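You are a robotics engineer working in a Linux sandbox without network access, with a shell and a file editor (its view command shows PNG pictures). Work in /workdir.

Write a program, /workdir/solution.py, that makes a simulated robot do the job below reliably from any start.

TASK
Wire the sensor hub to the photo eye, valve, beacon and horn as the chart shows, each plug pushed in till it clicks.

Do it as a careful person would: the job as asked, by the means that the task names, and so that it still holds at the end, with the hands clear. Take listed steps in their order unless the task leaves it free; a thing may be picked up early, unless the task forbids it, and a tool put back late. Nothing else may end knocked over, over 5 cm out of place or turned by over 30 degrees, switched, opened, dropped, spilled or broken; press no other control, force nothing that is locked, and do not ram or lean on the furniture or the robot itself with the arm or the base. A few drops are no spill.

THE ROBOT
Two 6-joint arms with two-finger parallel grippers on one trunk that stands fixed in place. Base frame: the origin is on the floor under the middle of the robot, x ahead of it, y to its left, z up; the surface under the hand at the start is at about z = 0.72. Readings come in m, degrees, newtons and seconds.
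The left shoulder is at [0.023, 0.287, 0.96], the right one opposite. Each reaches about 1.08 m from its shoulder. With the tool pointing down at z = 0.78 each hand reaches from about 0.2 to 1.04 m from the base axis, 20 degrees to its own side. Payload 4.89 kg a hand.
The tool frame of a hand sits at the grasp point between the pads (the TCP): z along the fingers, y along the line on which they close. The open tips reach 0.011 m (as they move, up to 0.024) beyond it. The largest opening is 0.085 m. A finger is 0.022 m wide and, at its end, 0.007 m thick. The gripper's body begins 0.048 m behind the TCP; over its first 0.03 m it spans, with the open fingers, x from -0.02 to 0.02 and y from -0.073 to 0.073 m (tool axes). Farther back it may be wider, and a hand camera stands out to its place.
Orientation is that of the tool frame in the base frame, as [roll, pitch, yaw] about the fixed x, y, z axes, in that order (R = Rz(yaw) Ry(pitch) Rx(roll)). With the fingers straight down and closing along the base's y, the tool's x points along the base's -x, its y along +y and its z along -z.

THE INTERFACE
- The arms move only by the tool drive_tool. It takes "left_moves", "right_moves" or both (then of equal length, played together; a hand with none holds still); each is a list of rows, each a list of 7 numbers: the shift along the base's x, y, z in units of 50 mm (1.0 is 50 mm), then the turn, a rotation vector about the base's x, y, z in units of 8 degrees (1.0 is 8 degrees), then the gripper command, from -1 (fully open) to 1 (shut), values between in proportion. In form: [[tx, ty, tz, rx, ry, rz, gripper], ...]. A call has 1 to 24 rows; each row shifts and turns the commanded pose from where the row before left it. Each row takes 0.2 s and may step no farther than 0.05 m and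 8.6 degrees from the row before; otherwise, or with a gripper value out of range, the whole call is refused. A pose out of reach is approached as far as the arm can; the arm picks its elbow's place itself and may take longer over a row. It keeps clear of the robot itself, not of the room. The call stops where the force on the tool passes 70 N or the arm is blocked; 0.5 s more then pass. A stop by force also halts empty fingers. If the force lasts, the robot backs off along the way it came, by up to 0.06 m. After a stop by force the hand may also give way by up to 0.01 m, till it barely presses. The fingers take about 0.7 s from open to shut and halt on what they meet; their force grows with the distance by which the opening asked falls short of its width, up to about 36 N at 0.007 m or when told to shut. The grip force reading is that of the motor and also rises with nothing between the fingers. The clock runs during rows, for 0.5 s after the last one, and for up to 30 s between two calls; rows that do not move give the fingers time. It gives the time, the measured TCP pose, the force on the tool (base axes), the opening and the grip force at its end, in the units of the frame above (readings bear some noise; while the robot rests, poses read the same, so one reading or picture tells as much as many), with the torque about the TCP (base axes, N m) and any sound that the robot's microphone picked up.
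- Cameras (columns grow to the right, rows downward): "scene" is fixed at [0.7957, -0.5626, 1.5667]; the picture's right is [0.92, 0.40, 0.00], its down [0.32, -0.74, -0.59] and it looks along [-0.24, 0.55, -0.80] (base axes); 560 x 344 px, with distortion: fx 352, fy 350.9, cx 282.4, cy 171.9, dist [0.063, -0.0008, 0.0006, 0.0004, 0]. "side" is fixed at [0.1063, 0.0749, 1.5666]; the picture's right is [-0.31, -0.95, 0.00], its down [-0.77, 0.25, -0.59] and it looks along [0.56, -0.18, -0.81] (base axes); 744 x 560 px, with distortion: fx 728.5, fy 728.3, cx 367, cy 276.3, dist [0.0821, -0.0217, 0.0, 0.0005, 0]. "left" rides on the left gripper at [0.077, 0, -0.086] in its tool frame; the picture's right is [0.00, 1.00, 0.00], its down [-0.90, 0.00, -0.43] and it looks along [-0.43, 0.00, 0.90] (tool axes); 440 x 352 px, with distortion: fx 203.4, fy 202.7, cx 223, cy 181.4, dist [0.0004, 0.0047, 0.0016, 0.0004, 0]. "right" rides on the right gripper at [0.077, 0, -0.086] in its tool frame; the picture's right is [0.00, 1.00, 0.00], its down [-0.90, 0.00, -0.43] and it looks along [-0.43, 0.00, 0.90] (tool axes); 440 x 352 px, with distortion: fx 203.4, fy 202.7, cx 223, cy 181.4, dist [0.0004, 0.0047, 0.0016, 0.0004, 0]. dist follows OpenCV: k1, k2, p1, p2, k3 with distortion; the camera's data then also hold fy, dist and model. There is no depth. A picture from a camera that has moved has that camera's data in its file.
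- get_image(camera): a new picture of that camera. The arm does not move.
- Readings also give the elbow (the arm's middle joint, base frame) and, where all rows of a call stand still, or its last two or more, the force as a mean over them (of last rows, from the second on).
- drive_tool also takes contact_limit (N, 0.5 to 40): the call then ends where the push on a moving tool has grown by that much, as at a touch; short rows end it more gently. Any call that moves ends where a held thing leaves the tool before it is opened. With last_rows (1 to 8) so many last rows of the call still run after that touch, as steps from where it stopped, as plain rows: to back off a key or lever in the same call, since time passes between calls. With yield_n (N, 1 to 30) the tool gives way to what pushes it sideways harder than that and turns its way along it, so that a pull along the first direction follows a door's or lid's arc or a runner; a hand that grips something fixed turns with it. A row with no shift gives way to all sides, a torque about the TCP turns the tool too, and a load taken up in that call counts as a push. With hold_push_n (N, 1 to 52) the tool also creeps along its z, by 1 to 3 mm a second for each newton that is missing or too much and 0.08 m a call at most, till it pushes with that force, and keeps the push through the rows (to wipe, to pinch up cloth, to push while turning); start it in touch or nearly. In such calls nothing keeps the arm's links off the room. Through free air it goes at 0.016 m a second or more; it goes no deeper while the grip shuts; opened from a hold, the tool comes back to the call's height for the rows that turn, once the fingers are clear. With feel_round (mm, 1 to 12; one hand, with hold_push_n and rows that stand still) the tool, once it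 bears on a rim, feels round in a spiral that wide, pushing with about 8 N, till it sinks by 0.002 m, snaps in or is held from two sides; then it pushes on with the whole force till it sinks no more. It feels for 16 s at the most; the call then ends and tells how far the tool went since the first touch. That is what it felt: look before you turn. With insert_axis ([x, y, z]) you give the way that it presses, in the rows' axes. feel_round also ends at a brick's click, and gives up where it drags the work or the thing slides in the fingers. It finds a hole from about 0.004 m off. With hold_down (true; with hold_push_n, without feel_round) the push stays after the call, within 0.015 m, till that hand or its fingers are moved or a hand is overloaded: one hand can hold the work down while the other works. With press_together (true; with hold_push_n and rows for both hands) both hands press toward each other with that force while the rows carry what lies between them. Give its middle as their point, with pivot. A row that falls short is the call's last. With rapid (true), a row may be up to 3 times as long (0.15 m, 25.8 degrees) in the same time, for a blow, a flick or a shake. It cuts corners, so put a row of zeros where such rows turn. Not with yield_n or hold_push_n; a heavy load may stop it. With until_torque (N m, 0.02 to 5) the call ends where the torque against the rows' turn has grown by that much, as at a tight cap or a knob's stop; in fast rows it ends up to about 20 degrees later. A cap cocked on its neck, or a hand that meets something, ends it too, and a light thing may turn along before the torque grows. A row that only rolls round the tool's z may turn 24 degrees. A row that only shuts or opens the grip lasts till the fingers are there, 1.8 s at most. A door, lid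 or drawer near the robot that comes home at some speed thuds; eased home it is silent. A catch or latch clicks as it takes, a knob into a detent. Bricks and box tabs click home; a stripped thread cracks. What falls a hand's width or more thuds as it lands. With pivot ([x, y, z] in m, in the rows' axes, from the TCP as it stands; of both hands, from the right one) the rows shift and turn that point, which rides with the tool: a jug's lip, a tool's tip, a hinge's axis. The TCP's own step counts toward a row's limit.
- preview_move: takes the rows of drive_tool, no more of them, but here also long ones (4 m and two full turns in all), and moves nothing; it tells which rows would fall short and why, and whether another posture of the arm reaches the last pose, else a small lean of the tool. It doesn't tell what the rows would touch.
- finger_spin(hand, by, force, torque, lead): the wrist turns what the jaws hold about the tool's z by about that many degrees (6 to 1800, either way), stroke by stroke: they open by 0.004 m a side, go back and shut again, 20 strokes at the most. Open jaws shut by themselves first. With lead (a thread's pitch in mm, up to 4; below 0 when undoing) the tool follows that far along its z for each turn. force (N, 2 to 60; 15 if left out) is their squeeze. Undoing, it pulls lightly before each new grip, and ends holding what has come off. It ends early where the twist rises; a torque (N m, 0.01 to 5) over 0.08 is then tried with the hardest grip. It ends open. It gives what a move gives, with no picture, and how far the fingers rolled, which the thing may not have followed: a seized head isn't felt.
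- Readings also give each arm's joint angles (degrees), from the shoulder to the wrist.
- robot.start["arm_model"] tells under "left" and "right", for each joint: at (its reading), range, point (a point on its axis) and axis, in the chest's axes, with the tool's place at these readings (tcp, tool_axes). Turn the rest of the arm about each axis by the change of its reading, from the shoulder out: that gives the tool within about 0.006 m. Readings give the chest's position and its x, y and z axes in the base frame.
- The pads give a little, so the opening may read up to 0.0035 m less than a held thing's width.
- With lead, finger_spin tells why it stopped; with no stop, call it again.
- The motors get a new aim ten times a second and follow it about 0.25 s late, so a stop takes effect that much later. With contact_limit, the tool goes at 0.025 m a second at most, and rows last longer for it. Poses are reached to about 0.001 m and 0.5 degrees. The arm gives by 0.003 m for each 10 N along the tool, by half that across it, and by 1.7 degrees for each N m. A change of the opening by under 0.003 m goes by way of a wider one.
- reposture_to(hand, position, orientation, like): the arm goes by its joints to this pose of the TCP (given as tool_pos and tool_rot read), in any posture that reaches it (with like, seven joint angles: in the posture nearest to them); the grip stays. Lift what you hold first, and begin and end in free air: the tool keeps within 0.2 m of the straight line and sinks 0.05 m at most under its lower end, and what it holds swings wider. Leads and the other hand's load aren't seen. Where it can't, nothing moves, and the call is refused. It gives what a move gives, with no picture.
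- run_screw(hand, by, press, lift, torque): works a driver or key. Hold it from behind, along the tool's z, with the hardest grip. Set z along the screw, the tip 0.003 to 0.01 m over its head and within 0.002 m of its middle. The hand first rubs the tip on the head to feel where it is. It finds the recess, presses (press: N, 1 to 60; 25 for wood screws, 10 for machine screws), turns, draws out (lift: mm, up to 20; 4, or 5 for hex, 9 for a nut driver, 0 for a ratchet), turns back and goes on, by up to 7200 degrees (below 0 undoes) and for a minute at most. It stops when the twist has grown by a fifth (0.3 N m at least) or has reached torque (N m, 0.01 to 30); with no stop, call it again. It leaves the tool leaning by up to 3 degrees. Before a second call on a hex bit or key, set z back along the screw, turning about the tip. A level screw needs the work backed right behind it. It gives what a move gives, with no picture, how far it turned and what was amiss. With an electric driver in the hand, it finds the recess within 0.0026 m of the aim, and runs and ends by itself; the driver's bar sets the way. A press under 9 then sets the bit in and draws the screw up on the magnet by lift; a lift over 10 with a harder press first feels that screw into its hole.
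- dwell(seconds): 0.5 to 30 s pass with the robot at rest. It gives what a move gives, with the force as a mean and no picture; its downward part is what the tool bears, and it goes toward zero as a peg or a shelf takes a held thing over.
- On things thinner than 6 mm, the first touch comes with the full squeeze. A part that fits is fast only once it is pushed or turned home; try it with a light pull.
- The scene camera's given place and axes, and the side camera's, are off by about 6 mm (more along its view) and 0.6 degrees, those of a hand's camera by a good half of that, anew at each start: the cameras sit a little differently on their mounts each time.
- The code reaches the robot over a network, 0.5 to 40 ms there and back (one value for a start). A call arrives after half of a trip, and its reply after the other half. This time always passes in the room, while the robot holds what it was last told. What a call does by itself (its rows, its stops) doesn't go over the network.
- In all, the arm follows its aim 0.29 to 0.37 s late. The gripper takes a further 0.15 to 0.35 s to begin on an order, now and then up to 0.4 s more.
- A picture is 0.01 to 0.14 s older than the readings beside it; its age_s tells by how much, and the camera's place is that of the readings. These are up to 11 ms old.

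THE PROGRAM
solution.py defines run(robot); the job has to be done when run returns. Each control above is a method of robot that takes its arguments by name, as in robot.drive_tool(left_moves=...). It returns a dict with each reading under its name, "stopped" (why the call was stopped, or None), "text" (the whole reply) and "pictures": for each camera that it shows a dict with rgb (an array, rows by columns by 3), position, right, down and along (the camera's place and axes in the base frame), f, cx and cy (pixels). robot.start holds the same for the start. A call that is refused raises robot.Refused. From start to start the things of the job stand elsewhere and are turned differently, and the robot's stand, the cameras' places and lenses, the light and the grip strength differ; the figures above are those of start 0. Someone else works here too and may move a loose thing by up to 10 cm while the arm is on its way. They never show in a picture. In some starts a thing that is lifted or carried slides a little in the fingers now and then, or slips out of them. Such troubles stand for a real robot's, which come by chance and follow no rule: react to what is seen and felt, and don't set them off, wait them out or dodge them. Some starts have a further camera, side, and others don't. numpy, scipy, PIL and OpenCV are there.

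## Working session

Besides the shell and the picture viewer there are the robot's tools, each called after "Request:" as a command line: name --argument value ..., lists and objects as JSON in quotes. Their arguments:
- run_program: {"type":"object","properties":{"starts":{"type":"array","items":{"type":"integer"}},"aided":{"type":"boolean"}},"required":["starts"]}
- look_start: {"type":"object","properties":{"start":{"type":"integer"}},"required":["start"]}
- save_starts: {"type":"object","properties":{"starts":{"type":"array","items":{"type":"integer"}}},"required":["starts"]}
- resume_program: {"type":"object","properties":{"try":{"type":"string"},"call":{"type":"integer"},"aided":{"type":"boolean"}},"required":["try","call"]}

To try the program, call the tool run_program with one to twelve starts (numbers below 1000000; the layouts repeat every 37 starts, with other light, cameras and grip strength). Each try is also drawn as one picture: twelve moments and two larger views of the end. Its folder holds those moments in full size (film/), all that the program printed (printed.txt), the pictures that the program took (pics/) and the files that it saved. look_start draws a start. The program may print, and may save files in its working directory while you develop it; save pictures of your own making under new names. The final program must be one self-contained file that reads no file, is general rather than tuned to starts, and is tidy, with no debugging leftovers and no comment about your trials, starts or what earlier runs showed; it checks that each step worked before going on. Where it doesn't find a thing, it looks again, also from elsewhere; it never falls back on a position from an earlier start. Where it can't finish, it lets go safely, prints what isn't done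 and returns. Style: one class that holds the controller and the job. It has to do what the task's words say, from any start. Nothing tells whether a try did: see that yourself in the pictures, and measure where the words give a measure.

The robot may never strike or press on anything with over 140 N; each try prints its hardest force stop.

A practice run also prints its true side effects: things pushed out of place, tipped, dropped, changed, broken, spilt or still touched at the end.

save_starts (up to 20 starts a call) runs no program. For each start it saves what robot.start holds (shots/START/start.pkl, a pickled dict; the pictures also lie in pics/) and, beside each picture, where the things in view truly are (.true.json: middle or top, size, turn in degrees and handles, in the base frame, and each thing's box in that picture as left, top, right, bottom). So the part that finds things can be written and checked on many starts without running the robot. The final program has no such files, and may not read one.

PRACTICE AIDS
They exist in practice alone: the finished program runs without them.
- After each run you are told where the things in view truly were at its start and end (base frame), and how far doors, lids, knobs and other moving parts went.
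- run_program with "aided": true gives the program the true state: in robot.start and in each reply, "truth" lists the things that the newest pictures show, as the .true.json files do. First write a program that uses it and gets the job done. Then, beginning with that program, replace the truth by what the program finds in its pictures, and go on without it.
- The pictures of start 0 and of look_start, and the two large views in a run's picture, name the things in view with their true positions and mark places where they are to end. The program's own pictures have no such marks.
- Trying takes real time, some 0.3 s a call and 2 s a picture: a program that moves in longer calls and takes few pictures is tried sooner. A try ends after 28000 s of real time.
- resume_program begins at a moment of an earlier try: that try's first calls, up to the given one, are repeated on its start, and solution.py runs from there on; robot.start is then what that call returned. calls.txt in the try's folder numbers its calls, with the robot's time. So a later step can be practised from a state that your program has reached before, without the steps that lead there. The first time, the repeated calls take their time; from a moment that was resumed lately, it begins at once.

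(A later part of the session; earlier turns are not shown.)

```bash
cd /workdir && ls && python an.py 024 2>&1 | head -100
```

```text
__pycache__
an.py
ba0.py
build.sh
dr.py
ev.sh
exp_wedge.py
final.sh
frames.pkl
lay.py
lib.py
lint.py
mkres.py
montage.py
off.py
only_chart.py
pics
plan.py
row.py
rows.pkl
rows2.pkl
runs
shots
show.py
solution.py
src
src_012
src_014
src_019
src_021
start0
stress_drop.py
stress_edge.py
sub.py
t_att.py
t_chart0.py
t_chart1.py
t_chart2.py
t_chart3.py
t_chart4.py
t_chart5.py
t_dbg.py
t_det.py
t_dims.py
t_draw.py
t_mask.py
t_one.py
t_over.py
t_p2.py
t_pitch.py
t_plan.py
t_reg.py
t_white.py
v
vw.py
xbase.py
== 024_start1497 10 tasks
 v15 white port 3 (-108, -22): h153; draw lever46->(-90,-100,h179)
 v37 red beacon (298, -138): h12; draw lever38->(260,-140,h14)
== 024_start1498 10 tasks
 v15 blue valve (-267, -9): h160; draw lever76->(-250,-150,h202); STOP<1 (right hand): the held thing left the tool; the comma>
 v19 blue valve (-251, -94): h165; draw lever-24->(-250,-150,h177)
 v29 white horn (170, -130): h2; pushed [ -0.3 -10.8 -1. ]; felt [ 2.1 -0.7 -3.1] heard: snap
== 024_start1501 10 tasks
 v15 white horn (215, -22): h48; draw lever68->(260,-130,h13)
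 v25 red beacon (284, -32): h28; draw lever40->(260,-180,h-25)
== 024_start1503 13 tasks
 v15 red beacon (282, -22): h24; draw lever104->(230,-150,h-24)
 v25 white horn (302, -65): h25; draw lever63->(200,-100,h22)
 v35 red beacon (280, -106): h32; draw lever38->(260,-170,h-3); hold width 0.0138 [ 242.6 -127.4 32.5]; SETBACK
 v45 red beacon (278, -108): h26; ok; lost
 v62 green port 2 (121, -164): h352; draw lever-24->(90,-110,h14); hold width 0.0199 [ 146.2 -168. 31.9]; SETBACK
 v66 green port 2 (120, -168): h353; draw lever0->(90,-110,h14)
== 024_start1505 12 tasks
 v15 red beacon (277, -15): h36; draw lever38->(260,-100,h3); hold width 0.0 [246.1 -35.3 27.6]; SETBACK
 v19 red beacon (270, -16): h35; draw lever44->(260,-100,h4)
 v29 white horn (163, -133): h346; draw lever38->(130,-100,h-5)
 v40 white horn (225, -80): h27; draw lever0->(170,-100,h29)
== 024_start1506 32 tasks
 v9 white horn (221, -28): h4; draw lever109->(180,-150,h-37)
 v13 red port 1 (-140, -43): h162; depth-0.5; nudge [ -4.3 -13.3 0. ]; SETBACK
 v23 red port 1 (-180, -42): h152; depth-3.0; nudge [ -6.5 -12.4 0. ]; SETBACK
 v39 red port 1 (25, -25): unsure [ 23.2 -25.1 6.4] 72 0.82; slide_out [ 55.8 -154.8 0. ] 143 115 115 0; hold width 0.0144 [ 55.8 -155.1 29.5]; SETBACK
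 v44 red port 1 (27, -26): h83; slide_out [ 23.6 -77.7 0. ] 49 110 110 0; SETBACK
 v48 red port 1 (28, -28): unsure [ 27.2 -25.6 6.8] 65 0.78; slide_out [ -14.5 -129.5 0. ] 113 105 105 0; hold width 0.0001 [ -14.6 -128.4 25. ]; SETBACK
 v59 red port 1 (29, -30): h82; slide_out [ 46.4 -147.3 0. ] 123 105 105 0; SETBACK
 v69 blue port 4 (184, -247): h349; SLID[-21.5, 1.0, 0.0138][-18.5, 1.0, 0.0138]; ok
 v75 red port 1 (31, -31): h85; slide_out [ 68.2 -158.1 0. ] 144 105 105 0; SETBACK
 v85 red port 1 (43, -33): unsure [ 44.8 -34. 6.8] 79 0.72; draw lever38->(140,-100,h68); hold width 0.0144 [ 37.4 -70.7 36.5]; SETBACK
 v90 red port 1 (37, -34): h79; draw lever27->(150,-100,h63); hold width 0.0177 [ 35. -62.8 44.3]; SETBACK
 v94 red port 1 (37, -35): h79; slide_out [ 77.5 -167.3 0. ] 160 105 105 0; HEARD pop; SETBACK; seated port 3 [  7.8 -18.6  -0.2] 102 0.68; lost; lost
 v106 red port 1 (50, -39): h72; slide_out [ 43.4 -64.4 7. ] 27 60 60 0; hold width 0.018 [ 44.7 -62.7 39. ]; SETBACK; lost
 v111 red port 1 (50, -40): h72; slide_out [ 85.1 -176.8 0. ] 157 60 60 0
 v116 white port 3 (27, -86): h110; draw lever-24->(100,-100,h106)
 v120 white port 3 (59, -110): h106; draw lever-24->(130,-100,h104)
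 v124 white port 3 (41, -131): h136; draw lever62->(130,-110,h106)
 v129 white port 3 (97, -126): h109; draw lever27->(130,-120,h111)
 v133 white port 3 (99, -126): h106; draw lever27->(140,-130,h106)
 v138 white port 3 (95, -134): h106; draw lever27->(130,-120,h111)
 v142 white port 3 (98, -130): h107; draw lever27->(130,-120,h108)
 v147 white port 3 (96, -133): h109; draw lever27->(130,-120,h111)
 v151 white port 3 (64, -144): h122; draw lever38->(60,-180,h150)
 v161 red port 1 (-109, -183): h209; draw lever27->(-130,-140,h169)
 v165 red port 1 (-132, -142): h183; ok; seated port 4 [ 1.1 -5.1 -0.1] 91 0.82; pressed port 4 [ 0.9 -1.7 0.3] 0.0144; seated valve [ 1.1 -3.2 -0. ] 93 0.83
== 024_start1507 11 tasks
 v9 red port 1 aside (-209, -30): h178; draw lever118->(-220,-140,h193)
 v13 red port 1 aside (-184, -35): h186; draw lever70->(-160,-160,h217)
 v29 red beacon (289, -39): h30; draw lever27->(260,-100,h6)
== 024_start1508 11 tasks
 v9 white port 3 (-280, -9): h177; draw lever-24->(-260,-100,h204)
 v13 white horn (172, -39): h357; draw lever62->(110,-190,h-53)
 v23 white port 3 (-109, -81): h163; draw lever27->(-80,-170,h192)
== 024_start1509 9 tasks
 v27 red port 1 (-204, -43): h157; draw lever27->(-180,-100,h175)
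== 024_start1512 9 tasks
 v15 white horn (271, -20): h60; draw lever27->(260,-150,h6)
== 024_start1513 12 tasks
 v15 white horn (261, -15): h8; draw lever123->(260,-110,h-9)
 v25 white horn (283, -94): h12; z10.4 p8; depth-5.2; SETBACK
 v29 white horn (286, -114): h5; draw lever27->(250,-110,h13)
 v51 green port 2 (122, -164): h350; draw lever-24->(90,-110,h13)
== 024_start1514 10 tasks
 v27 blue port 4 (161, -242): h339; depth0.7; nudge [ -6.9 -18.8 0. ]; SETBACK
 v37 red port 1 (-136, -158): h178; depth0.8; nudge [ -0.9 -28. 0. ]; SETBACK
```

```bash
cd /workdir && wc -l src/*.py && cat src/60_job.py
```

```text
  234 src/00_head.py
  166 src/10_motion.py
  168 src/20_row.py
   64 src/25_chart.py
  130 src/30_plugs.py
  142 src/35_seek.py
  243 src/40_plan.py
  290 src/50_act.py
  135 src/60_job.py
   19 src/dbg.py
   16 src/t_stage1.py
 1607 total
    # ----------------------------------------------------------------- the job

    def find_row(self):
        """Set the bench frame on the row of devices; returns whether it was found.

        If the first pictures don't show it, the hand looks round from high up.
        """
        self.hand = "left"
        self.park()
        self.hand = "right"
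        pictures = list(self.robot.start["pictures"].values())
        for heading in (None, 0, 40, -40):
            if heading is not None:
                self.park()
                self.origin, self.axes = np.array([0.0, 0.0, TABLE_Z]), np.eye(3)
                self.mount = np.zeros(6)
                self.sockets = {name: np.array([x, 0.0, SOCKET_HEIGHT]) for name, x in SOCKETS.items()}
                self.travel(np.array([0.42, -0.1, 0.40]), heading, 35, rest=2)
                pictures = [self.robot.get_image(camera=camera)["pictures"][camera]
                            for camera in ("right", "scene")]
            score, origin, along = max(map(self.row_in, pictures), key=lambda match: match[0])
            log("row", score, origin, along)  #DBG
            if score > 2.7:
                self.origin, self.axes = origin, turn("z", along)
                if self.measure_row():
                    return True
        return False

    def check_seats(self):
        """Look at the sockets; returns whether every plug was home.

        A plug that has left counts as loose again; one that stands proud,
        or was not heard to click, is pressed home.
        """
        expected, self.wired, self.popped = self.wired, set(), False
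        views = [self.look_at(np.array([x, -SEATED, SOCKET_HEIGHT]), 90, 70, 0.21) for x in (0.2, 0.0, -0.2)]
        crept = {}
        for colour, sockets in self.chart.items():
            for socket in sockets:
                centre = self.sockets[socket] - SEATED * INWARD
                view = min(views, key=lambda view: abs(view.position[0] - centre[0]))
                plug = self.fit_plug([view], colour, centre, 90, spread=(0.005, 0.0003, 1))
                log("seated", socket, (plug.centre - centre) * 1000, round(plug.heading), round(plug.match, 2)) if socket in expected or plug.match > 0.1 else 0  #DBG
                x, y, _ = plug.centre - centre
                if plug.match > 0.3 and abs(x) < 0.007 and -0.012 < y < 0.004 and abs(plug.heading - 90) < 20:
                    crept[socket] = -y
        self.wired = set(crept)
        proud = [socket for socket in crept if (crept[socket] > SEAT_PLAY or socket not in expected)
                 and self.tried("press", self.sockets[socket]) < 2]
        for socket in proud:
            self.attempts.append((self.sockets[socket], "press"))
            self.press_again(socket, crept[socket])
        return len(crept) == len(SOCKETS) and not proud

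    def attend(self, task, views):
        """Seat a plug, or else bring it where it can be taken."""
        log("TASK", task.plug.colour, task.socket, "aside" * task.aside, task.plug.centre * 1000)  #DBG
        plug, sure, close = self.inspect(task.plug)
        others = self.neighbours(plug, close, task.others)
        lead = self.lead_of(plug, views + close, others)
        laid = task.laid + wrap(plug.heading - task.laid)
        grip = None
        if not sure:
            log("unsure", plug.centre * 1000, round(plug.heading), round(plug.match, 2))  #DBG
            self.attempts.append((task.plug.centre, "look"))
        elif self.loops(plug, task.socket, laid):
            log("loops", round(laid))  #DBG
            self.attempts.append((self.sockets[task.socket], "turn"))
        elif not task.aside and not self.covered(plug, close):
            grip = self.plug_grip(plug, task.socket, others)
        if grip:
            setback = 0 if self.plug_in(plug, grip, task.socket, lead.room) else 1
        else:
            holds = self.plug_holds(plug, lead, 0.0 if sure else 0.06) + self.cable_holds(lead, CABLE_OPENING)
            setback = 0.25 if self.draw_out(plug, lead, laid, holds) else 1
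        self.setbacks[task.socket] += setback
        log("SETBACK") if setback == 1 else 0  #DBG

    def advance(self):
        """Look over the bench and do the next step."""
        views = []
        for stations in (OVERVIEWS, SEARCH_VIEWS):
            views += self.survey(stations)
            if self.popped:
                return
            loose = self.loose_in(views)
            found = sum(map(len, loose.values()))
            if len(self.wired) + found == len(SOCKETS):
                break
            log("lost")  #DBG
            if self.haul_in(views, loose):
                return
            if found and self.searched == self.wired:
                break
            self.searched = set(self.wired) if stations is SEARCH_VIEWS else self.searched
        task = self.next_task(loose)
        if task:
            self.attend(task, views)
        else:
            self.blanks += 1
            self.check_seats()

    def wire(self):
        """Go on till a last look shows every plug home, or nothing more can be done."""
        self.set_opening(PLUG_OPENING)
        for _ in range(45):
            if self.popped or len(self.wired) == len(SOCKETS):
                if self.check_seats():
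                    return
            elif self.blanks == len(SEARCH_SWINGS):
                return
            else:
                self.advance()

    def work(self):
        """Do the whole job, leave the hands clear and say what came of it."""
        try:
            if not self.find_row():
                print("The row of devices was not found.")
            elif not self.read_chart():
                print("The chart could not be read.")
            else:
                self.wire()
        except self.robot.Refused as refusal:
            print(f"A move was refused: {refusal}")
            self.aim[self.hand] = self.measured(self.hand)
            self.let_go(PLUG_OPENING)
        self.park()
        missing = [name for name in SOCKETS if name not in self.wired]
        print(f"Not done: no plug in {', '.join(missing)}." if missing else "All eight plugs clicked home.")
        summary(self)  #DBG


def run(robot):
    Wiring(robot).work()
```

```bash
cd /workdir && cat src/00_head.py src/10_motion.py
```

```text
"""Wire the sensor hub to the photo eye, valve, beacon and horn as the chart shows.

The right hand's camera measures the sockets and reads the chart. Then, plug by
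plug, the hand looks over the bench, takes a plug by its body and pushes it into
its socket till it clicks. A plug that can't be taken where it lies is first
drawn into the open. A last look checks that every plug is still home.

All planning is done in the bench frame: its origin is at the foot of the
hub's front face, x runs to the right along the row of devices, y points into
their faces and z up. Lengths are in metres and angles in degrees.
"""
from functools import lru_cache
from itertools import islice, permutations, product
from types import SimpleNamespace

import cv2
import numpy as np
from scipy import ndimage
from scipy.optimize import least_squares
from scipy.spatial.transform import Rotation
from scipy.special import expit

# The print of the wiring chart, across and up its sloping face from the middle of its foot.
CHART_SLOPE = 59.5
CHART_ROWS = {"port 1": 0.1994, "port 2": 0.1451, "port 3": 0.0908, "port 4": 0.0365}
NAME_START, NAME_LENGTHS = 0.089, {"eye": 0.040, "horn": 0.060, "valve": 0.069, "beacon": 0.088}

# The row of devices: the place of each socket along it.
SOCKETS = {"eye": -0.250, "valve": -0.160, "port 1": -0.063, "port 2": -0.021,
           "port 3": 0.021, "port 4": 0.063, "beacon": 0.160, "horn": 0.250}
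SOCKET_HEIGHT = 0.030
BOX_HEIGHT, BOX_DEPTH = 0.058, 0.044

# What stands on the bench beside the leads, as boxes (x0, x1, y0, y1, z0, z1).
FITTINGS = {
    name: [(SOCKETS[name] - 0.0275, SOCKETS[name] + 0.0275, 0, BOX_DEPTH, 0, BOX_HEIGHT),
           (SOCKETS[name] - 0.018, SOCKETS[name] + 0.018, 0.004, 0.04, BOX_HEIGHT, top)]
    for name, top in (("eye", 0.066), ("valve", 0.086), ("beacon", 0.094), ("horn", 0.088))}
FITTINGS["lamp"] = FITTINGS["beacon"][1:]
FITTINGS["hub"] = [(-0.085, 0.085, 0, BOX_DEPTH, 0, BOX_HEIGHT)]
FITTINGS["jig"] = [(0.340, 0.460, -0.124, -0.035, 0, 0.010), (0.360, 0.440, -0.120, 0, 0, 0.051),
                   (0.328, 0.472, -0.114, -0.046, 0.051, 0.062),
                   (0.340, 0.460, -0.085, -0.076, 0.062, 0.094)]
FITTINGS["plate"] = [(0.366, 0.510, -0.240, -0.188, 0, 0.010)]
FITTINGS["charts"] = [(-0.5, 0.7, 0.045, 0.4, 0, 0.06), (-0.5, 0.7, 0.07, 0.4, 0.06, 0.12),
                      (-0.5, 0.7, 0.10, 0.4, 0.12, 0.28)]
# The fittings that share a colour with some part of a lead.
LOOKALIKES = {"red": ("eye", "lamp"), "green": (), "blue": ("valve", "plate"),
              "white": ("beacon", "horn", "jig"), "boot": ("eye", "valve", "jig"),
              "cable": ("hub", "beacon", "jig")}
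TABLE_Z = 0.72
TABLE_CORNER = np.array([-0.36, -0.30])  # its left and its front edge
PLAN_CORNER, PLAN_CELL, PLAN_SHAPE = np.array([-0.42, -0.36]), 0.001, (420, 880)

# A plug along its axis, from the middle of its coloured body.
BOOT_END, BODY_HALF, NUT_END, PIN_END = -0.023, 0.0124, 0.022, 0.031
PLUG_RADIUS, CABLE_RADIUS, CABLE_LENGTH = 0.007, 0.0025, 0.39
HANGING_LENGTH = 0.12  # how far a lead that runs over an edge is taken to hang down
LAYING_STROKE = 0.4  # the share of a dangling end's length by which the hand backs off as it lays it
BOOT_RADII = (0.0035, 0.0055)
SEATED = 0.019  # from a socket's face to the middle of the plug in it
SEAT_PLAY = 0.0034  # how much farther out a plug that is home may seem to stand

FINGER_REACH = 0.0238  # how far the nearly shut fingertips stand beyond the TCP
MAX_OPENING, PLUG_OPENING, CABLE_OPENING, HAULING_OPENING = 0.085, 0.022, 0.014, 0.026
# Where a plug can be held to shift it (body, nut, pin, boot): how far behind its middle, and the opening.
PLUG_HOLDS = [(0.0, PLUG_OPENING), (-0.0245, 0.020), (-0.0345, 0.012), (0.027, 0.018)]
CAMERA_IN_TOOL = np.array([0.077, 0.0, -0.086])
# Views of the bench: the spot (x, y), the camera's heading, its slope and its distance.
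CHART_VIEWS = [(0.03, 90, 38, 0.42), (0.0, 65, 42, 0.42), (0.0, 110, 30, 0.45), (0.0, 90, 38, 0.52)]
OVERVIEWS = [(-0.17, -0.12, 90, 72, 0.36), (0.17, -0.12, 90, 72, 0.36)]
SEARCH_VIEWS = [(-0.28, -0.06, 150, 60, 0.30), (-0.10, -0.01, 90, 60, 0.26), (0.0, -0.24, 90, 70, 0.30),
                (0.10, -0.01, 90, 60, 0.26), (0.30, -0.06, 20, 50, 0.30)]
SEARCH_SWINGS = (0, 35, -35, 70)
UP = np.array([0.0, 0.0, 1.0])
INWARD = np.array([0.0, 1.0, 0.0])


def direction(heading, pitch=0.0):
    """Unit vector with this heading that rises by this pitch."""
    h, p = np.radians(heading), np.radians(pitch)
    return np.array([np.cos(h) * np.cos(p), np.sin(h) * np.cos(p), np.sin(p)])


def turn(axes, angles):
    return Rotation.from_euler(axes, angles, degrees=True).as_matrix()


def attitude(heading, lean=0.0, roll=0.0):
    """Tool axes with the fingers down and the camera behind the heading.

    Lean swings the fingers forward; roll turns the hand about the heading.
    """
    return turn("ZXY", [heading, roll, -lean]) @ np.diag([-1.0, 1.0, -1.0])


def bearing(vectors):
    return np.degrees(np.arctan2(vectors[..., 1], vectors[..., 0]))


def wrap(angle):
    return (angle + 180.0) % 360.0 - 180.0


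def ramp(value, low, high):
    """0 at low, 1 at high, linear between."""
    return np.clip((value - low) / (high - low), 0.0, 1.0)


def inland(points):
    """How far points lie inside the table's left and front edges."""
    return (points[..., :2] - TABLE_CORNER).min(axis=-1)


def lift_for(lever):
    """How high a lead that is held this far behind its plug is carried."""
    return np.clip(lever - 0.015, 0.045, 0.16)


def corners(box):
    return np.array([(x, y, z) for x in box[:2] for y in box[2:4] for z in box[4:]])


def project(view, points):
    """Pixels of points in a view."""
    c = (np.asarray(points) - view.position) @ view.axes.T
    depth = np.maximum(c[..., 2], 1e-3)
    x, y = c[..., 0] / depth, c[..., 1] / depth
    k1, k2, p1, p2, k3 = view.dist
    r2 = np.minimum(x * x + y * y, 3.0)
    gain = 1 + r2 * (k1 + r2 * (k2 + r2 * k3))
    xd = x * gain + 2 * p1 * x * y + p2 * (r2 + 2 * x * x)
    yd = y * gain + p1 * (r2 + 2 * y * y) + 2 * p2 * x * y
    return np.stack([view.lens[0, 0] * xd + view.lens[0, 2],
                     view.lens[1, 1] * yd + view.lens[1, 2]], axis=-1)


def rays_of(view, pixels):
    """Unit rays through a list of pixels."""
    flat = cv2.undistortPoints(np.asarray(pixels, float).reshape(-1, 1, 2), view.lens, view.dist)
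    rays = np.c_[flat.reshape(-1, 2), np.ones(len(flat))] @ view.axes
    return rays / np.linalg.norm(rays, axis=1, keepdims=True)


def sample(view, image, points, outside=0.0):
    """Values of an image of this view at points, given as rows by columns by 3."""
    pixels = project(view, points).astype(np.float32)
    return cv2.remap(image, pixels, None, cv2.INTER_LINEAR,
                     borderMode=cv2.BORDER_CONSTANT, borderValue=(outside,) * 4)


def lattice(origin, across, down, columns, rows):
    """Points origin + column * across + row * down."""
    return (np.asarray(origin) + np.arange(columns)[None, :, None] * np.asarray(across)
            + np.arange(rows)[:, None, None] * np.asarray(down))


def silhouette(view, solids):
    """Mask of the pixels that convex solids, given by their corners, cover."""
    mask = np.zeros(view.rgb.shape[:2], np.uint8)
    for solid in solids:
        parts = np.linspace(0, 1, 9)[:, None, None, None]
        points = (solid[:, None] * parts + solid * (1 - parts)).reshape(-1, 3)
        points = points[(points - view.position) @ view.axes[2] > 0.01]
        if len(points):
            pixels = np.round(np.clip(project(view, points), -4000, 4000) * 16).astype(np.int32)
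            cv2.fillConvexPoly(mask, cv2.convexHull(pixels), 1, shift=4)
    return mask


def hand_boxes(opening):
    """The hand as boxes in the tool frame; the first four are pads and their backs."""
    s = opening / 2
    dz = np.sqrt(0.0575 ** 2 - (s - 0.0057) ** 2) - 0.0573
    half = [(-0.011, 0.011, s, s + 0.007, dz - 0.014, dz + FINGER_REACH),
            (-0.007, 0.007, s + 0.007, s + 0.0135, dz - 0.020, dz + 0.017),
            (-0.014, 0.014, s, s + 0.016, dz - 0.040, dz - 0.014),
            (-0.014, 0.014, s + 0.016, s + 0.031, dz - 0.036, dz - 0.021),
            (-0.014, 0.014, s + 0.016, min(s + 0.041, 0.073), -0.052, dz - 0.036),
            (-0.020, 0.020, min(s, 0.008), s + 0.014, -0.090, dz - 0.040),
            (-0.010, 0.010, 0.0, 0.073, -0.100, -0.051)]
    boxes = [box for x0, x1, y0, y1, z0, z1 in half
             for box in ((x0, x1, y0, y1, z0, z1), (x0, x1, -y1, -y0, z0, z1))]
    return boxes + [(-0.038, 0.038, -0.040, 0.040, -0.200, -0.100),
                    (-0.057, -0.032, -0.015, 0.015, -0.125, -0.083),
                    (0.038, 0.100, -0.015, 0.015, -0.130, -0.083)]


@lru_cache(maxsize=None)
def hand_points(opening):
    """Points all over the hand's surface, in the tool frame."""
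    points = []
    for box in hand_boxes(opening):
        ticks = [np.linspace(low, high, int((high - low) / 0.007) + 2)
                 for low, high in zip(box[0::2], box[1::2])]
        grid = np.stack(np.meshgrid(*ticks), axis=-1).reshape(-1, 3)
        points.append(grid[((grid == box[0::2]) | (grid == box[1::2])).any(axis=1)])
    return np.concatenate(points)


def on_plan(plan, points):
    """Values of a plan of the bench under points."""
    cells = (np.asarray(points)[..., :2] - PLAN_CORNER) / PLAN_CELL
    return ndimage.map_coordinates(plan, np.moveaxis(cells[..., ::-1], -1, 0), order=1)


def draw_on_plan(plan, points, width, value):
    cells = np.round((np.asarray(points)[:, :2] - PLAN_CORNER) / PLAN_CELL).astype(np.int32)
    cv2.polylines(plan, [cells], False, value, int(width / PLAN_CELL))


def plug_cover(eye, rays, centre, axis, blur):
    """How much the cable, the boot, the coloured body and the metal nose fill each ray."""
    offset, slope = eye - centre, rays @ axis
    sine = np.sqrt(np.maximum(1 - slope ** 2, 1e-4))
    aside = np.abs(rays @ np.cross(offset, axis)) / sine
    along = (offset @ axis - (rays @ offset) * slope) / sine ** 2

    def cylinder(first, last, radius):
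        chord = np.abs(slope) * np.sqrt(np.maximum(radius ** 2 - aside ** 2, 0))
        inside = np.minimum(along - first, last - along) * sine + chord
        return expit(np.minimum(radius - aside, inside) / blur)

    taper = np.interp(along, (BOOT_END, -BODY_HALF), BOOT_RADII)
    parts = [cylinder(-0.1, BOOT_END, CABLE_RADIUS), cylinder(BOOT_END, -BODY_HALF, taper),
             cylinder(-BODY_HALF, BODY_HALF, PLUG_RADIUS),
             np.maximum(cylinder(BODY_HALF, NUT_END, 0.006), cylinder(NUT_END, PIN_END, 0.0023))]
    shown = list(parts)
    for i, joint in enumerate((BOOT_END, -BODY_HALF, BODY_HALF)):
        front, back = (i, i + 1) if offset @ axis < joint else (i + 1, i)
        shown[back] = np.minimum(shown[back], 1 - parts[front])
    return shown


class Wiring:
    """The controller and the job."""

    def __init__(self, robot):
        self.robot = robot
        self.readings = dict(robot.start)
        self.hand = "right"
        self.origin = np.array([0.0, 0.0, TABLE_Z])  # of the bench frame
        self.axes = np.eye(3)                        # its axes, as columns
        self.mount = np.zeros(6)                     # error of the hand camera's mount
        self.sockets = {name: np.array([x, 0.0, SOCKET_HEIGHT])
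                        for name, x in SOCKETS.items()}
        self.chart = {}                              # colour of the plugs -> (hub port, device)
        self.aim = {hand: self.measured(hand) for hand in ("left", "right")}
        self.opening = {"left": MAX_OPENING, "right": MAX_OPENING}
        self.sounds = ""
        self.popped = False                          # a plug was heard to leave its socket
        self.wired = set()                           # sockets whose plugs have clicked
        self.searched = None                         # which were wired at the last wide search
        self.blanks = 0                              # searches in a row that found nothing
        self.setbacks = {name: 0 for name in SOCKETS}
        self.attempts = []                           # (place, kind) of what has failed there

    def tried(self, kind, place, within=0.01):
        """How often this kind of step has failed near a place."""
        return sum(kind == other and np.linalg.norm((place - spot)[:2]) < within
                   for spot, other in self.attempts)

    # ------------------------------------------------------------------ moving

    def measured(self, hand):
        """Place and axes of a tool in the base frame."""
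        return (np.array(self.readings[f"{hand}_tool_pos"], float),
                turn("xyz", self.readings[f"{hand}_tool_rot"]))

    def pose(self):
        """Place and axes of the working tool in the bench frame."""
        place, axes = self.measured(self.hand)
        return (place - self.origin) @ self.axes, self.axes.T @ axes

    def force(self):
        return np.array(self.readings[f"{self.hand}_wrist_force"]) @ self.axes

    def width(self):
        return self.readings[f"{self.hand}_width"]

    def listen(self, reply):
        heard = " ".join(line for line in reply["text"].splitlines() if line.startswith("heard"))
        self.sounds += heard
        self.popped |= "pop" in heard

    def drive(self, steps, **options):
        """Play steps (shift, rotation vector; base frame); returns why they stopped."""
        grip = 1 - 2 * self.opening[self.hand] / MAX_OPENING
        rows = [[float(v) for v in (*(shift / 0.05), *(spin / 8), grip)]
                for shift, spin in steps]
        for first in range(0, len(rows), 24):
            reply = self.robot.drive_tool(
                **{f"{self.hand}_moves": rows[first:first + 24]}, **options)
            self.readings.update(reply)
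            self.listen(reply)
            log("drive", reply["clock"], self.pose()[0] * 1000, self.force(), self.width(), (reply["stopped"] or "")[:70], [l for l in reply["text"].splitlines() if not l.startswith(("left", "right", "clock", "chest", "stopped"))] or "")  #DBG
            if reply["stopped"]:
                return reply["stopped"]
        return None

    def follow(self, poses, pace=0.045, rest=0, **options):
        """Move through poses of the bench frame; returns why the hand stopped short.

        The aim, which the rows are counted from, is drawn toward the measured
        pose after each move, so that the arm's standing errors are taken out.
        """
        place, axes = self.aim[self.hand]
        steps = []
        for to_place, to_axes in poses:
            to_place, to_axes = self.origin + self.axes @ to_place, self.axes @ to_axes
            shift = to_place - place
            spin = Rotation.from_matrix(to_axes @ axes.T).as_rotvec(degrees=True)
            count = int(np.ceil(max(np.linalg.norm(shift) / pace,
                                    np.linalg.norm(spin) / 8.4, 1e-6)))
            steps += [(shift / count, spin / count)] * count
            place, axes = to_place, to_axes
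        stopped = self.drive(steps + [(np.zeros(3), np.zeros(3))] * rest, **options)
        at_place, at_axes = self.measured(self.hand)
        slant = Rotation.from_matrix(at_axes @ axes.T)
        off = np.linalg.norm(at_place - place)
        if np.linalg.norm(self.force()) > 3 and not stopped:
            self.aim[self.hand] = place, axes
        else:
            pull = 1.0 if stopped or off > 0.003 else 0.4
            twist = 1.0 if slant.magnitude() > np.radians(1.5) else 0.3
            self.aim[self.hand] = (
                place + pull * (at_place - place),
                Rotation.from_rotvec(twist * slant.as_rotvec()).as_matrix() @ axes)
        return stopped

    def move(self, place, axes, **options):
        return self.follow([(place, axes)], **options)

    def set_opening(self, opening):
        if opening != self.opening[self.hand]:
            self.opening[self.hand] = opening
            self.drive([(np.zeros(3), np.zeros(3))])

    def heading(self):
        """Heading of the working tool, unwrapped about the way that its arm points."""
        place, axes = self.pose()
        return self.unwrapped(place, np.degrees(np.arctan2(-axes[0, 1], axes[1, 1])))

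    def unwrapped(self, place, heading):
        """The heading, within half a turn of the way that the arm points there."""
        away = place - self.shoulder()
        outward = np.degrees(np.arctan2(away[1], away[0]))
        return outward + wrap(heading - outward)

    def shoulder(self):
        point = self.robot.start["arm_model"][self.hand]["point"][0]
        base = np.add(self.robot.start["chest position"], point)
        return (base - self.origin) @ self.axes

    def arm_margin(self, place, axes):
        """How much farther the right arm could stretch at this pose; below 0 it is out of reach."""
        upper_and_fore, offset, knuckle, tool = 0.817, 0.134, 0.1, 0.242
        wrist = place - tool * axes[:, 2] - self.shoulder()
        out = np.hypot(wrist[0], wrist[1])
        if out < 0.3:
            return -1.0
        swing = np.degrees(np.arctan2(wrist[1], wrist[0]) - np.arcsin(offset / out))
        across = direction(swing + 90)
        link = np.cross(axes[:, 2], across)
        link /= np.linalg.norm(link)
        roll = np.degrees(np.arctan2(link @ axes[:, 1], -link @ axes[:, 0]))
        if abs(roll) > 165:
            return -1.0
        return upper_and_fore - np.linalg.norm(wrist - knuckle * link - offset * across)

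    def travel(self, place, heading, lean=0.0, roll=0.0, over=0.13, **options):
        """Go to a pose by way of a height, turning the wrist the way that its joint allows."""
        start, axes = self.pose()
        first, last = self.heading(), self.unwrapped(place, heading)
        high = max(over, min(start[2], place[2]))
        raised = np.append(start[:2], max(high, start[2]))
        above = np.append(place[:2], max(high, place[2]))
        goal = attitude(last, lean, roll)
        tilts = Rotation.from_matrix([turn("z", -first) @ axes, turn("z", -last) @ goal])
        change = (tilts[1] * tilts[0].inv()).as_rotvec()
        count = int(np.ceil(max(np.linalg.norm(above - raised) / options.get("pace", 0.045),
                                abs(last - first) / 7.0,
                                np.degrees(np.linalg.norm(change)) / 4.5, 1e-6)))
        poses = [(raised, axes)] if raised[2] > start[2] + 0.002 else []
        for part in np.linspace(0, 1, count + 1)[1:]:
            tilt = (Rotation.from_rotvec(part * change) * tilts[0]).as_matrix()
            poses.append((raised + part * (above - raised),
                          turn("z", first + part * (last - first)) @ tilt))
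        if above[2] > place[2]:
            poses.append((place, goal))
        return self.follow(poses, **options)

    def park(self):
        """Raise the hand and draw it back toward its shoulder."""
        place, axes = self.pose()
        place[2] = max(place[2], 0.46)
        shoulder = self.shoulder()
        forward = self.axes.T @ np.array([0.27, 0.0, 0.0])
        self.follow([(place, axes), (np.append((shoulder + forward)[:2], place[2]), axes)])
```

```bash
cd /workdir && cat src/40_plan.py
```

```text
    # ---------------------------------------------------------------- planning

    def seated_boxes(self):
        return [(SOCKETS[name] - PLUG_RADIUS, SOCKETS[name] + PLUG_RADIUS, -0.045, 0,
                 SOCKET_HEIGHT - PLUG_RADIUS, SOCKET_HEIGHT + PLUG_RADIUS) for name in self.wired]

    def gap(self, points, seated=True):
        """Least distance from points to the fittings and seated plugs, or to what is under them."""
        boxes = np.array([box for boxes in FITTINGS.values() for box in boxes]
                         + (self.seated_boxes() if seated else []))
        boxes[:, 4] = -1
        near = np.all((boxes[:, 0::2] < points.max(axis=0) + 0.03)
                      & (boxes[:, 1::2] > points.min(axis=0) - 0.03), axis=1)
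        outside = np.maximum(boxes[near, 0::2] - points[:, None], points[:, None] - boxes[near, 1::2])
        return np.linalg.norm(np.maximum(outside, 0), axis=2).min(initial=0.03)

    def clearance(self, place, axes, opening=PLUG_OPENING):
        return self.gap(place + hand_points(opening) @ axes.T)

    def tip_height(self, place, axes, opening):
        return (place + hand_points(opening) @ axes.T)[:, 2].min()

    def retreat(self, centre, heading):
        """How far back a plug must go before its nose can rise clear of cables and fittings."""
        nose = centre + np.outer([0.0, BODY_HALF, PIN_END], direction(heading))
        return next((step for step in (0.018, 0.03)
                     if self.gap(nose - step * direction(heading)) > 0.012), 0.045)

    def brink(self, centres, axes):
        """How near plugs are to sliding off the table, from 0 to 1."""
        ahead = centres + 0.06 * axes + 0.02
        return ramp(inland(np.minimum(centres, ahead)), 0.06, 0.03)

    def seat_pose(self, socket, offset, lean, rolls=(0, 10, -10, 20, -20, 30, -30)):
        """Tool pose that seats a plug held at this offset and lean, or None."""
        poses = []
        for roll in rolls:
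            axes = attitude(90, lean, roll)
            place = self.sockets[socket] - SEATED * INWARD - axes @ offset
            margin = self.arm_margin(place + 0.005 * INWARD, axes)
            if margin > 0.012 and self.clearance(place, axes) > 0.001:
                poses.append(SimpleNamespace(place=place, axes=axes, roll=roll, margin=margin))
                if margin > 0.03:
                    break
        return max(poses, key=lambda pose: pose.margin, default=None)

    def plug_grip(self, plug, socket, others):
        """Tool pose that takes a plug by its body so that it can be seated, or None.

        A plug that lies on a cable is taken deeper, in case it drops off as the fingers come.
        """
        if 2 * self.tried("take", plug.centre, 0.008) > self.tried("draw", plug.centre, 0.008):
            return None
        across = np.cross(UP, plug.axis)
        fingers = plug.centre + np.array([x * plug.axis + y * across for x in (-0.009, 0, 0.009)
                                          for y in (-0.015, 0.015)])
        for other in others:
            spine = other.centre + np.outer(np.linspace(-0.018, 0.02, 9), other.axis)
            if np.linalg.norm((fingers[:, None] - spine)[..., :2], axis=2).min() < 0.010:
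                return None
        grips = []
        ahead = FINGER_REACH - np.clip(plug.centre[2] - 0.0045, 0.006, 0.010)
        for lean in (8, 3, 13, 18, 23):
            seat = self.seat_pose(socket, ahead * UP, lean)
            for roll in (0, 7, -7, 14, -14) if seat else ():
                axes = attitude(plug.heading, plug.pitch + lean, roll)
                place = plug.centre - ahead * axes[:, 2]
                short = max(0.001 - self.tip_height(place, axes, PLUG_OPENING), 0)
                place = place - short * axes[:, 2]
                margin = min(self.arm_margin(place, axes), self.arm_margin(place + 0.07 * UP, axes))
                if short < 0.004 and margin > 0.012:
                    gap = self.clearance(place, axes)
                    cost = (short / 0.003 + abs(lean - 8) / 30 + ramp(gap, 0.006, 0.0)
                            + ramp(min(margin, seat.margin), 0.035, 0.012))
                    if gap > 0.002:
                        grips.append(SimpleNamespace(place=place, axes=axes, cost=cost, roll=roll,
                                                     lean=plug.pitch + lean, opening=PLUG_OPENING))
        return min(grips, key=lambda grip: grip.cost, default=None)

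    def plug_holds(self, plug, lead, doubt):
        """The places on a plug where it could be held, each with what speaks against it."""
        across = np.cross(UP, plug.axis)
        holds = []
        for (lever, opening), aside in product(PLUG_HOLDS, (0, 0.0015, -0.0015)):
            spot = plug.centre - lever * plug.axis + aside * across
            reach = (opening / 2 + 0.0035) * across
            pads = lattice(spot - 0.009 * plug.axis - reach, reach, 0.003 * plug.axis, 3, 7)
            cost = (doubt + 0.1 * abs(lever) + abs(aside) + 0.1 * self.tried("hold", spot, 0.008)
                    + 0.3 * ramp(on_plan(lead.plug_room, pads[:, ::2]).min(), 0.006, 0.001)
                    + 0.08 * ramp(on_plan(lead.room, pads[:, ::2]).min(), 0.0055, 0.001)
                    + 0.08 * ramp(on_plan(lead.room, pads[:, 1]).min(), 0.003, 0.0))
            holds.append(SimpleNamespace(cost=cost, spot=spot, along=plug.heading, lever=lever,
                                         opening=opening, on_plug=True))
        return [hold for hold in holds if hold.spot[2] > 0.002]

    def cable_holds(self, lead, opening):
        """The places on a cable where it could be held, each with what speaks against it."""
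        holds = []
        for index in np.arange(3, len(lead.path) - 3, 0.25):
            first = int(index)
            spot = lead.path[first] + (index - first) * (lead.path[first + 1] - lead.path[first])
            stretch = lead.path[first - 2:first + 3]
            cost = (0.005 * index + 0.1 * self.tried("hold", spot, 0.012)
                    + 0.15 * ramp(on_plan(lead.room, stretch).min() - opening / 2, 0.009, -0.003))
            if on_plan(lead.cables, stretch).mean() > 0.3:
                holds.append(SimpleNamespace(cost=cost, spot=spot, along=bearing(stretch[0] - stretch[-1]),
                                             lever=0.005 * index - BOOT_END, opening=opening, on_plug=False))
        return holds

    def grips_for(self, holds):
        """The best tool poses that reach any of these holds, in order."""
        options = [(hold.cost + 0.001 * (lean + abs(skew)), hold, hold.along + flip + skew, lean)
                   for hold in holds for flip, lean in product((0, 180), (0, 8, 15))
                   for skew in ((0, 8, -8) if hold.on_plug else (0, 8, -8, 16, -16, 26, -26))]
        grips = []
        for cost, hold, heading, lean in sorted(options, key=lambda option: option[0]):
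            if any(cost > grip.cost + 0.03 for grip in grips):
                break
            axes = attitude(heading, lean)
            place = hold.spot - (FINGER_REACH - 0.005) * axes[:, 2]
            place[2] += max(0.001 * hold.on_plug - self.tip_height(place, axes, hold.opening), 0)
            if min(self.arm_margin(place, axes), self.arm_margin(place + 0.1 * UP, axes)) > 0.008:
                gap = self.clearance(place, axes, hold.opening)
                if gap > 0.002:
                    grip = SimpleNamespace(**vars(hold), place=place, axes=axes, heading=heading, lean=lean)
                    grip.cost = cost + 0.08 * ramp(gap, 0.006, 0.002)
                    grips.append(grip)
        return sorted(grips, key=lambda grip: grip.cost)

    def trapped_length(self, plug, lead, lever):
        """How far a lead must slide to get its part before a hold out from under seated plugs."""
        line = np.vstack([plug.centre + np.outer(np.arange(PIN_END, BOOT_END, -0.005), plug.axis), lead.path])
        line = line[:int((lever + PIN_END) / 0.005)]
        under = [index for index, (x, y, _) in enumerate(line)
                 if y > -0.07 and any(abs(x - SOCKETS[name]) < 0.01 for name in self.wired)]
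        return 0.005 * max(under) + 0.01 if under else 0.0

    def free_places(self, plug, lead, laid, lever):
        """Places and headings where a plug would lie easy to take, the best first.

        The far end of the traced cable is to stay where it is, a seated end is not
        to be pulled on by a hand this far behind the plug, and the plug is to point
        a way from which the wrist can turn it to its socket.
        """
        places = lattice([-0.28, -0.24, PLUG_RADIUS], [0.01, 0, 0], [0, 0.01, 0], 55, 15).reshape(-1, 3)
        away = (places - lead.path[-1]) * [1, 1, 0]
        length, headings = np.linalg.norm(away, axis=1), laid + wrap(bearing(away) - laid)
        pointing = direction(headings, 0 * headings).T
        spines = places[:, None] + pointing[:, None] * np.linspace(-0.04, 0.035, 6)[:, None]
        shift = np.linalg.norm(places - plug.centre, axis=1)
        slack = np.linalg.norm(plug.centre - lead.path[-1]) - length
        twist = headings - bearing(places - self.shoulder())
        cost = (shift + 0.2 * ramp(on_plan(lead.room, spines), 0.028, 0.0).mean(axis=1)
                + 0.1 * ramp(on_plan(lead.room, spines).min(axis=1), 0.022, 0.005)
                + 0.3 * ramp(shift, 0.035, 0.0) + 0.4 * np.maximum(slack - 0.02, 0)
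                + 2 * np.maximum(-slack, 0) + 0.001 * abs(headings - laid)
                + 0.2 * self.brink(places, pointing) + 0.6 * ramp(abs(twist), 130, 150)
                + 10 * ramp(length, 0.08, 0.04))
        lever = max(lever, 0.0)
        for name in self.wired.intersection(self.chart[plug.colour]):
            span = np.linalg.norm(places - self.sockets[name] + 0.07 * INWARD, axis=1)
            tether = np.hypot(span - (1 - LAYING_STROKE) * lever, lift_for(lever) - SOCKET_HEIGHT)
            cost += 10 * np.maximum(tether + lever + 0.03 - CABLE_LENGTH, 0)
        for i in np.argsort(cost)[:400]:
            axes = attitude(headings[i], 15)
            place = places[i] - 0.018 * axes[:, 2]
            if (abs(wrap(twist[i])) < 150 and self.arm_margin(place, axes) > 0.02
                    and self.clearance(place, axes) > 0.012):
                yield places[i], headings[i]

    def shift_plan(self, grips, places):
        """A grip and how it brings its plug to one of the places, or None."""
        for (centre, heading), grip in product(places, grips[:12]):
            swing = wrap(heading - grip.along)
            axes = turn("z", swing) @ grip.axes
            spot = centre * [1, 1, grip.on_plug] - grip.lever * direction(heading)
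            goal = spot + turn("z", swing) @ (grip.place - grip.spot)
            stroke = LAYING_STROKE * grip.lever * direction(heading) * (not grip.on_plug)
            turned = self.unwrapped(goal, grip.heading + swing) - self.unwrapped(grip.place, grip.heading)
            if (abs(turned - swing) < 1 and self.arm_margin(goal + stroke + 0.1 * UP, axes) > 0.005
                    and min(self.clearance(goal + step, axes, grip.opening) for step in (0, stroke)) > 0.004):
                log("draw_out", grip.spot * 1000, round(grip.heading), grip.lean, round(grip.lever * 1000), "to", centre * 1000, round(heading))  #DBG
                return SimpleNamespace(grip=grip, swing=swing, goal=goal, axes=axes, stroke=stroke)
        return None

    def sockets_for(self, plugs, colour):
        """(plug, socket, laid heading)s for the loose plugs of a lead.

        The lead's left end goes to the left socket. The laid heading is
        unwrapped so that turning the plug from it to 90 leaves no loop.
        """
        def awkward(left, right):
            chord = bearing(right.centre - left.centre)
            return abs(chord) + 0.3 * (abs(wrap(chord - left.heading - 180) - 90)
                                       + abs(wrap(right.heading - chord) - 90))

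        sockets = sorted(self.chart[colour], key=SOCKETS.get)
        if len(plugs) == 2:
            ends = min(plugs, plugs[::-1], key=lambda ends: awkward(*ends))
        elif plugs:
            on_left = sockets[1] in self.wired or (sockets[0] not in self.wired and plugs[0].axis[0] < 0)
            ends = [plugs[0], None] if on_left else [None, plugs[0]]
        else:
            return []
        left, right = (self.sockets[name] if end is None else end.centre for end, name in zip(ends, sockets))
        chord = bearing(right - left)
        return [(end, name, straight + wrap(end.heading - straight))
                for end, name, straight in zip(ends, sockets, (chord + 180, chord)) if end is not None]

    def loops(self, plug, socket, laid):
        """Whether the wrist would have to turn a plug the wrong way round to its socket."""
        return (abs(self.unwrapped(plug.centre, plug.heading) - laid) > 180
                and self.tried("turn", self.sockets[socket]) < 2)

    def next_task(self, loose):
        """The plug to see to next, its socket, the other plugs and whether it is only in the way.

        Leads near the devices come first, since seated plugs would trap them;
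        of a lead's ends, the one that pulls it on the way rather than pushes it.
        """
        tasks = []
        for colour, ends in loose.items():
            pairs = self.sockets_for(ends, colour)
            for plug, socket, laid in pairs:
                others = [other for some in loose.values() for other in some if other is not plug]
                free = not self.loops(plug, socket, laid) and self.plug_grip(plug, socket, others) is not None
                cost = (0.6 * self.setbacks[socket] + (0.0 if free else 0.5)
                        - 5.0 * ramp(max(end.centre[1] for end in ends), -0.2, 0.0)
                        - 1.5 * self.brink(plug.centre, plug.axis)
                        - 0.8 * len(self.wired.intersection(self.chart[colour]))
                        - 1.25 * sum(np.linalg.norm(end.centre - self.sockets[socket])
                                     - np.linalg.norm(plug.centre - self.sockets[name])
                                     for end, name, _ in pairs if end is not plug))
                tasks.append(SimpleNamespace(cost=cost, plug=plug, socket=socket, laid=laid,
                                             others=others, free=free, aside=False))
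        tasks.sort(key=lambda task: task.cost)
        for task in tasks[1:] if tasks and tasks[0].free else ():
            x, y, _ = task.plug.centre
            if abs(x - SOCKETS[tasks[0].socket]) < 0.05 and y > -0.07 and self.setbacks[task.socket] < 4:
                task.aside = True
                return task
        return tasks[0] if tasks else None
```

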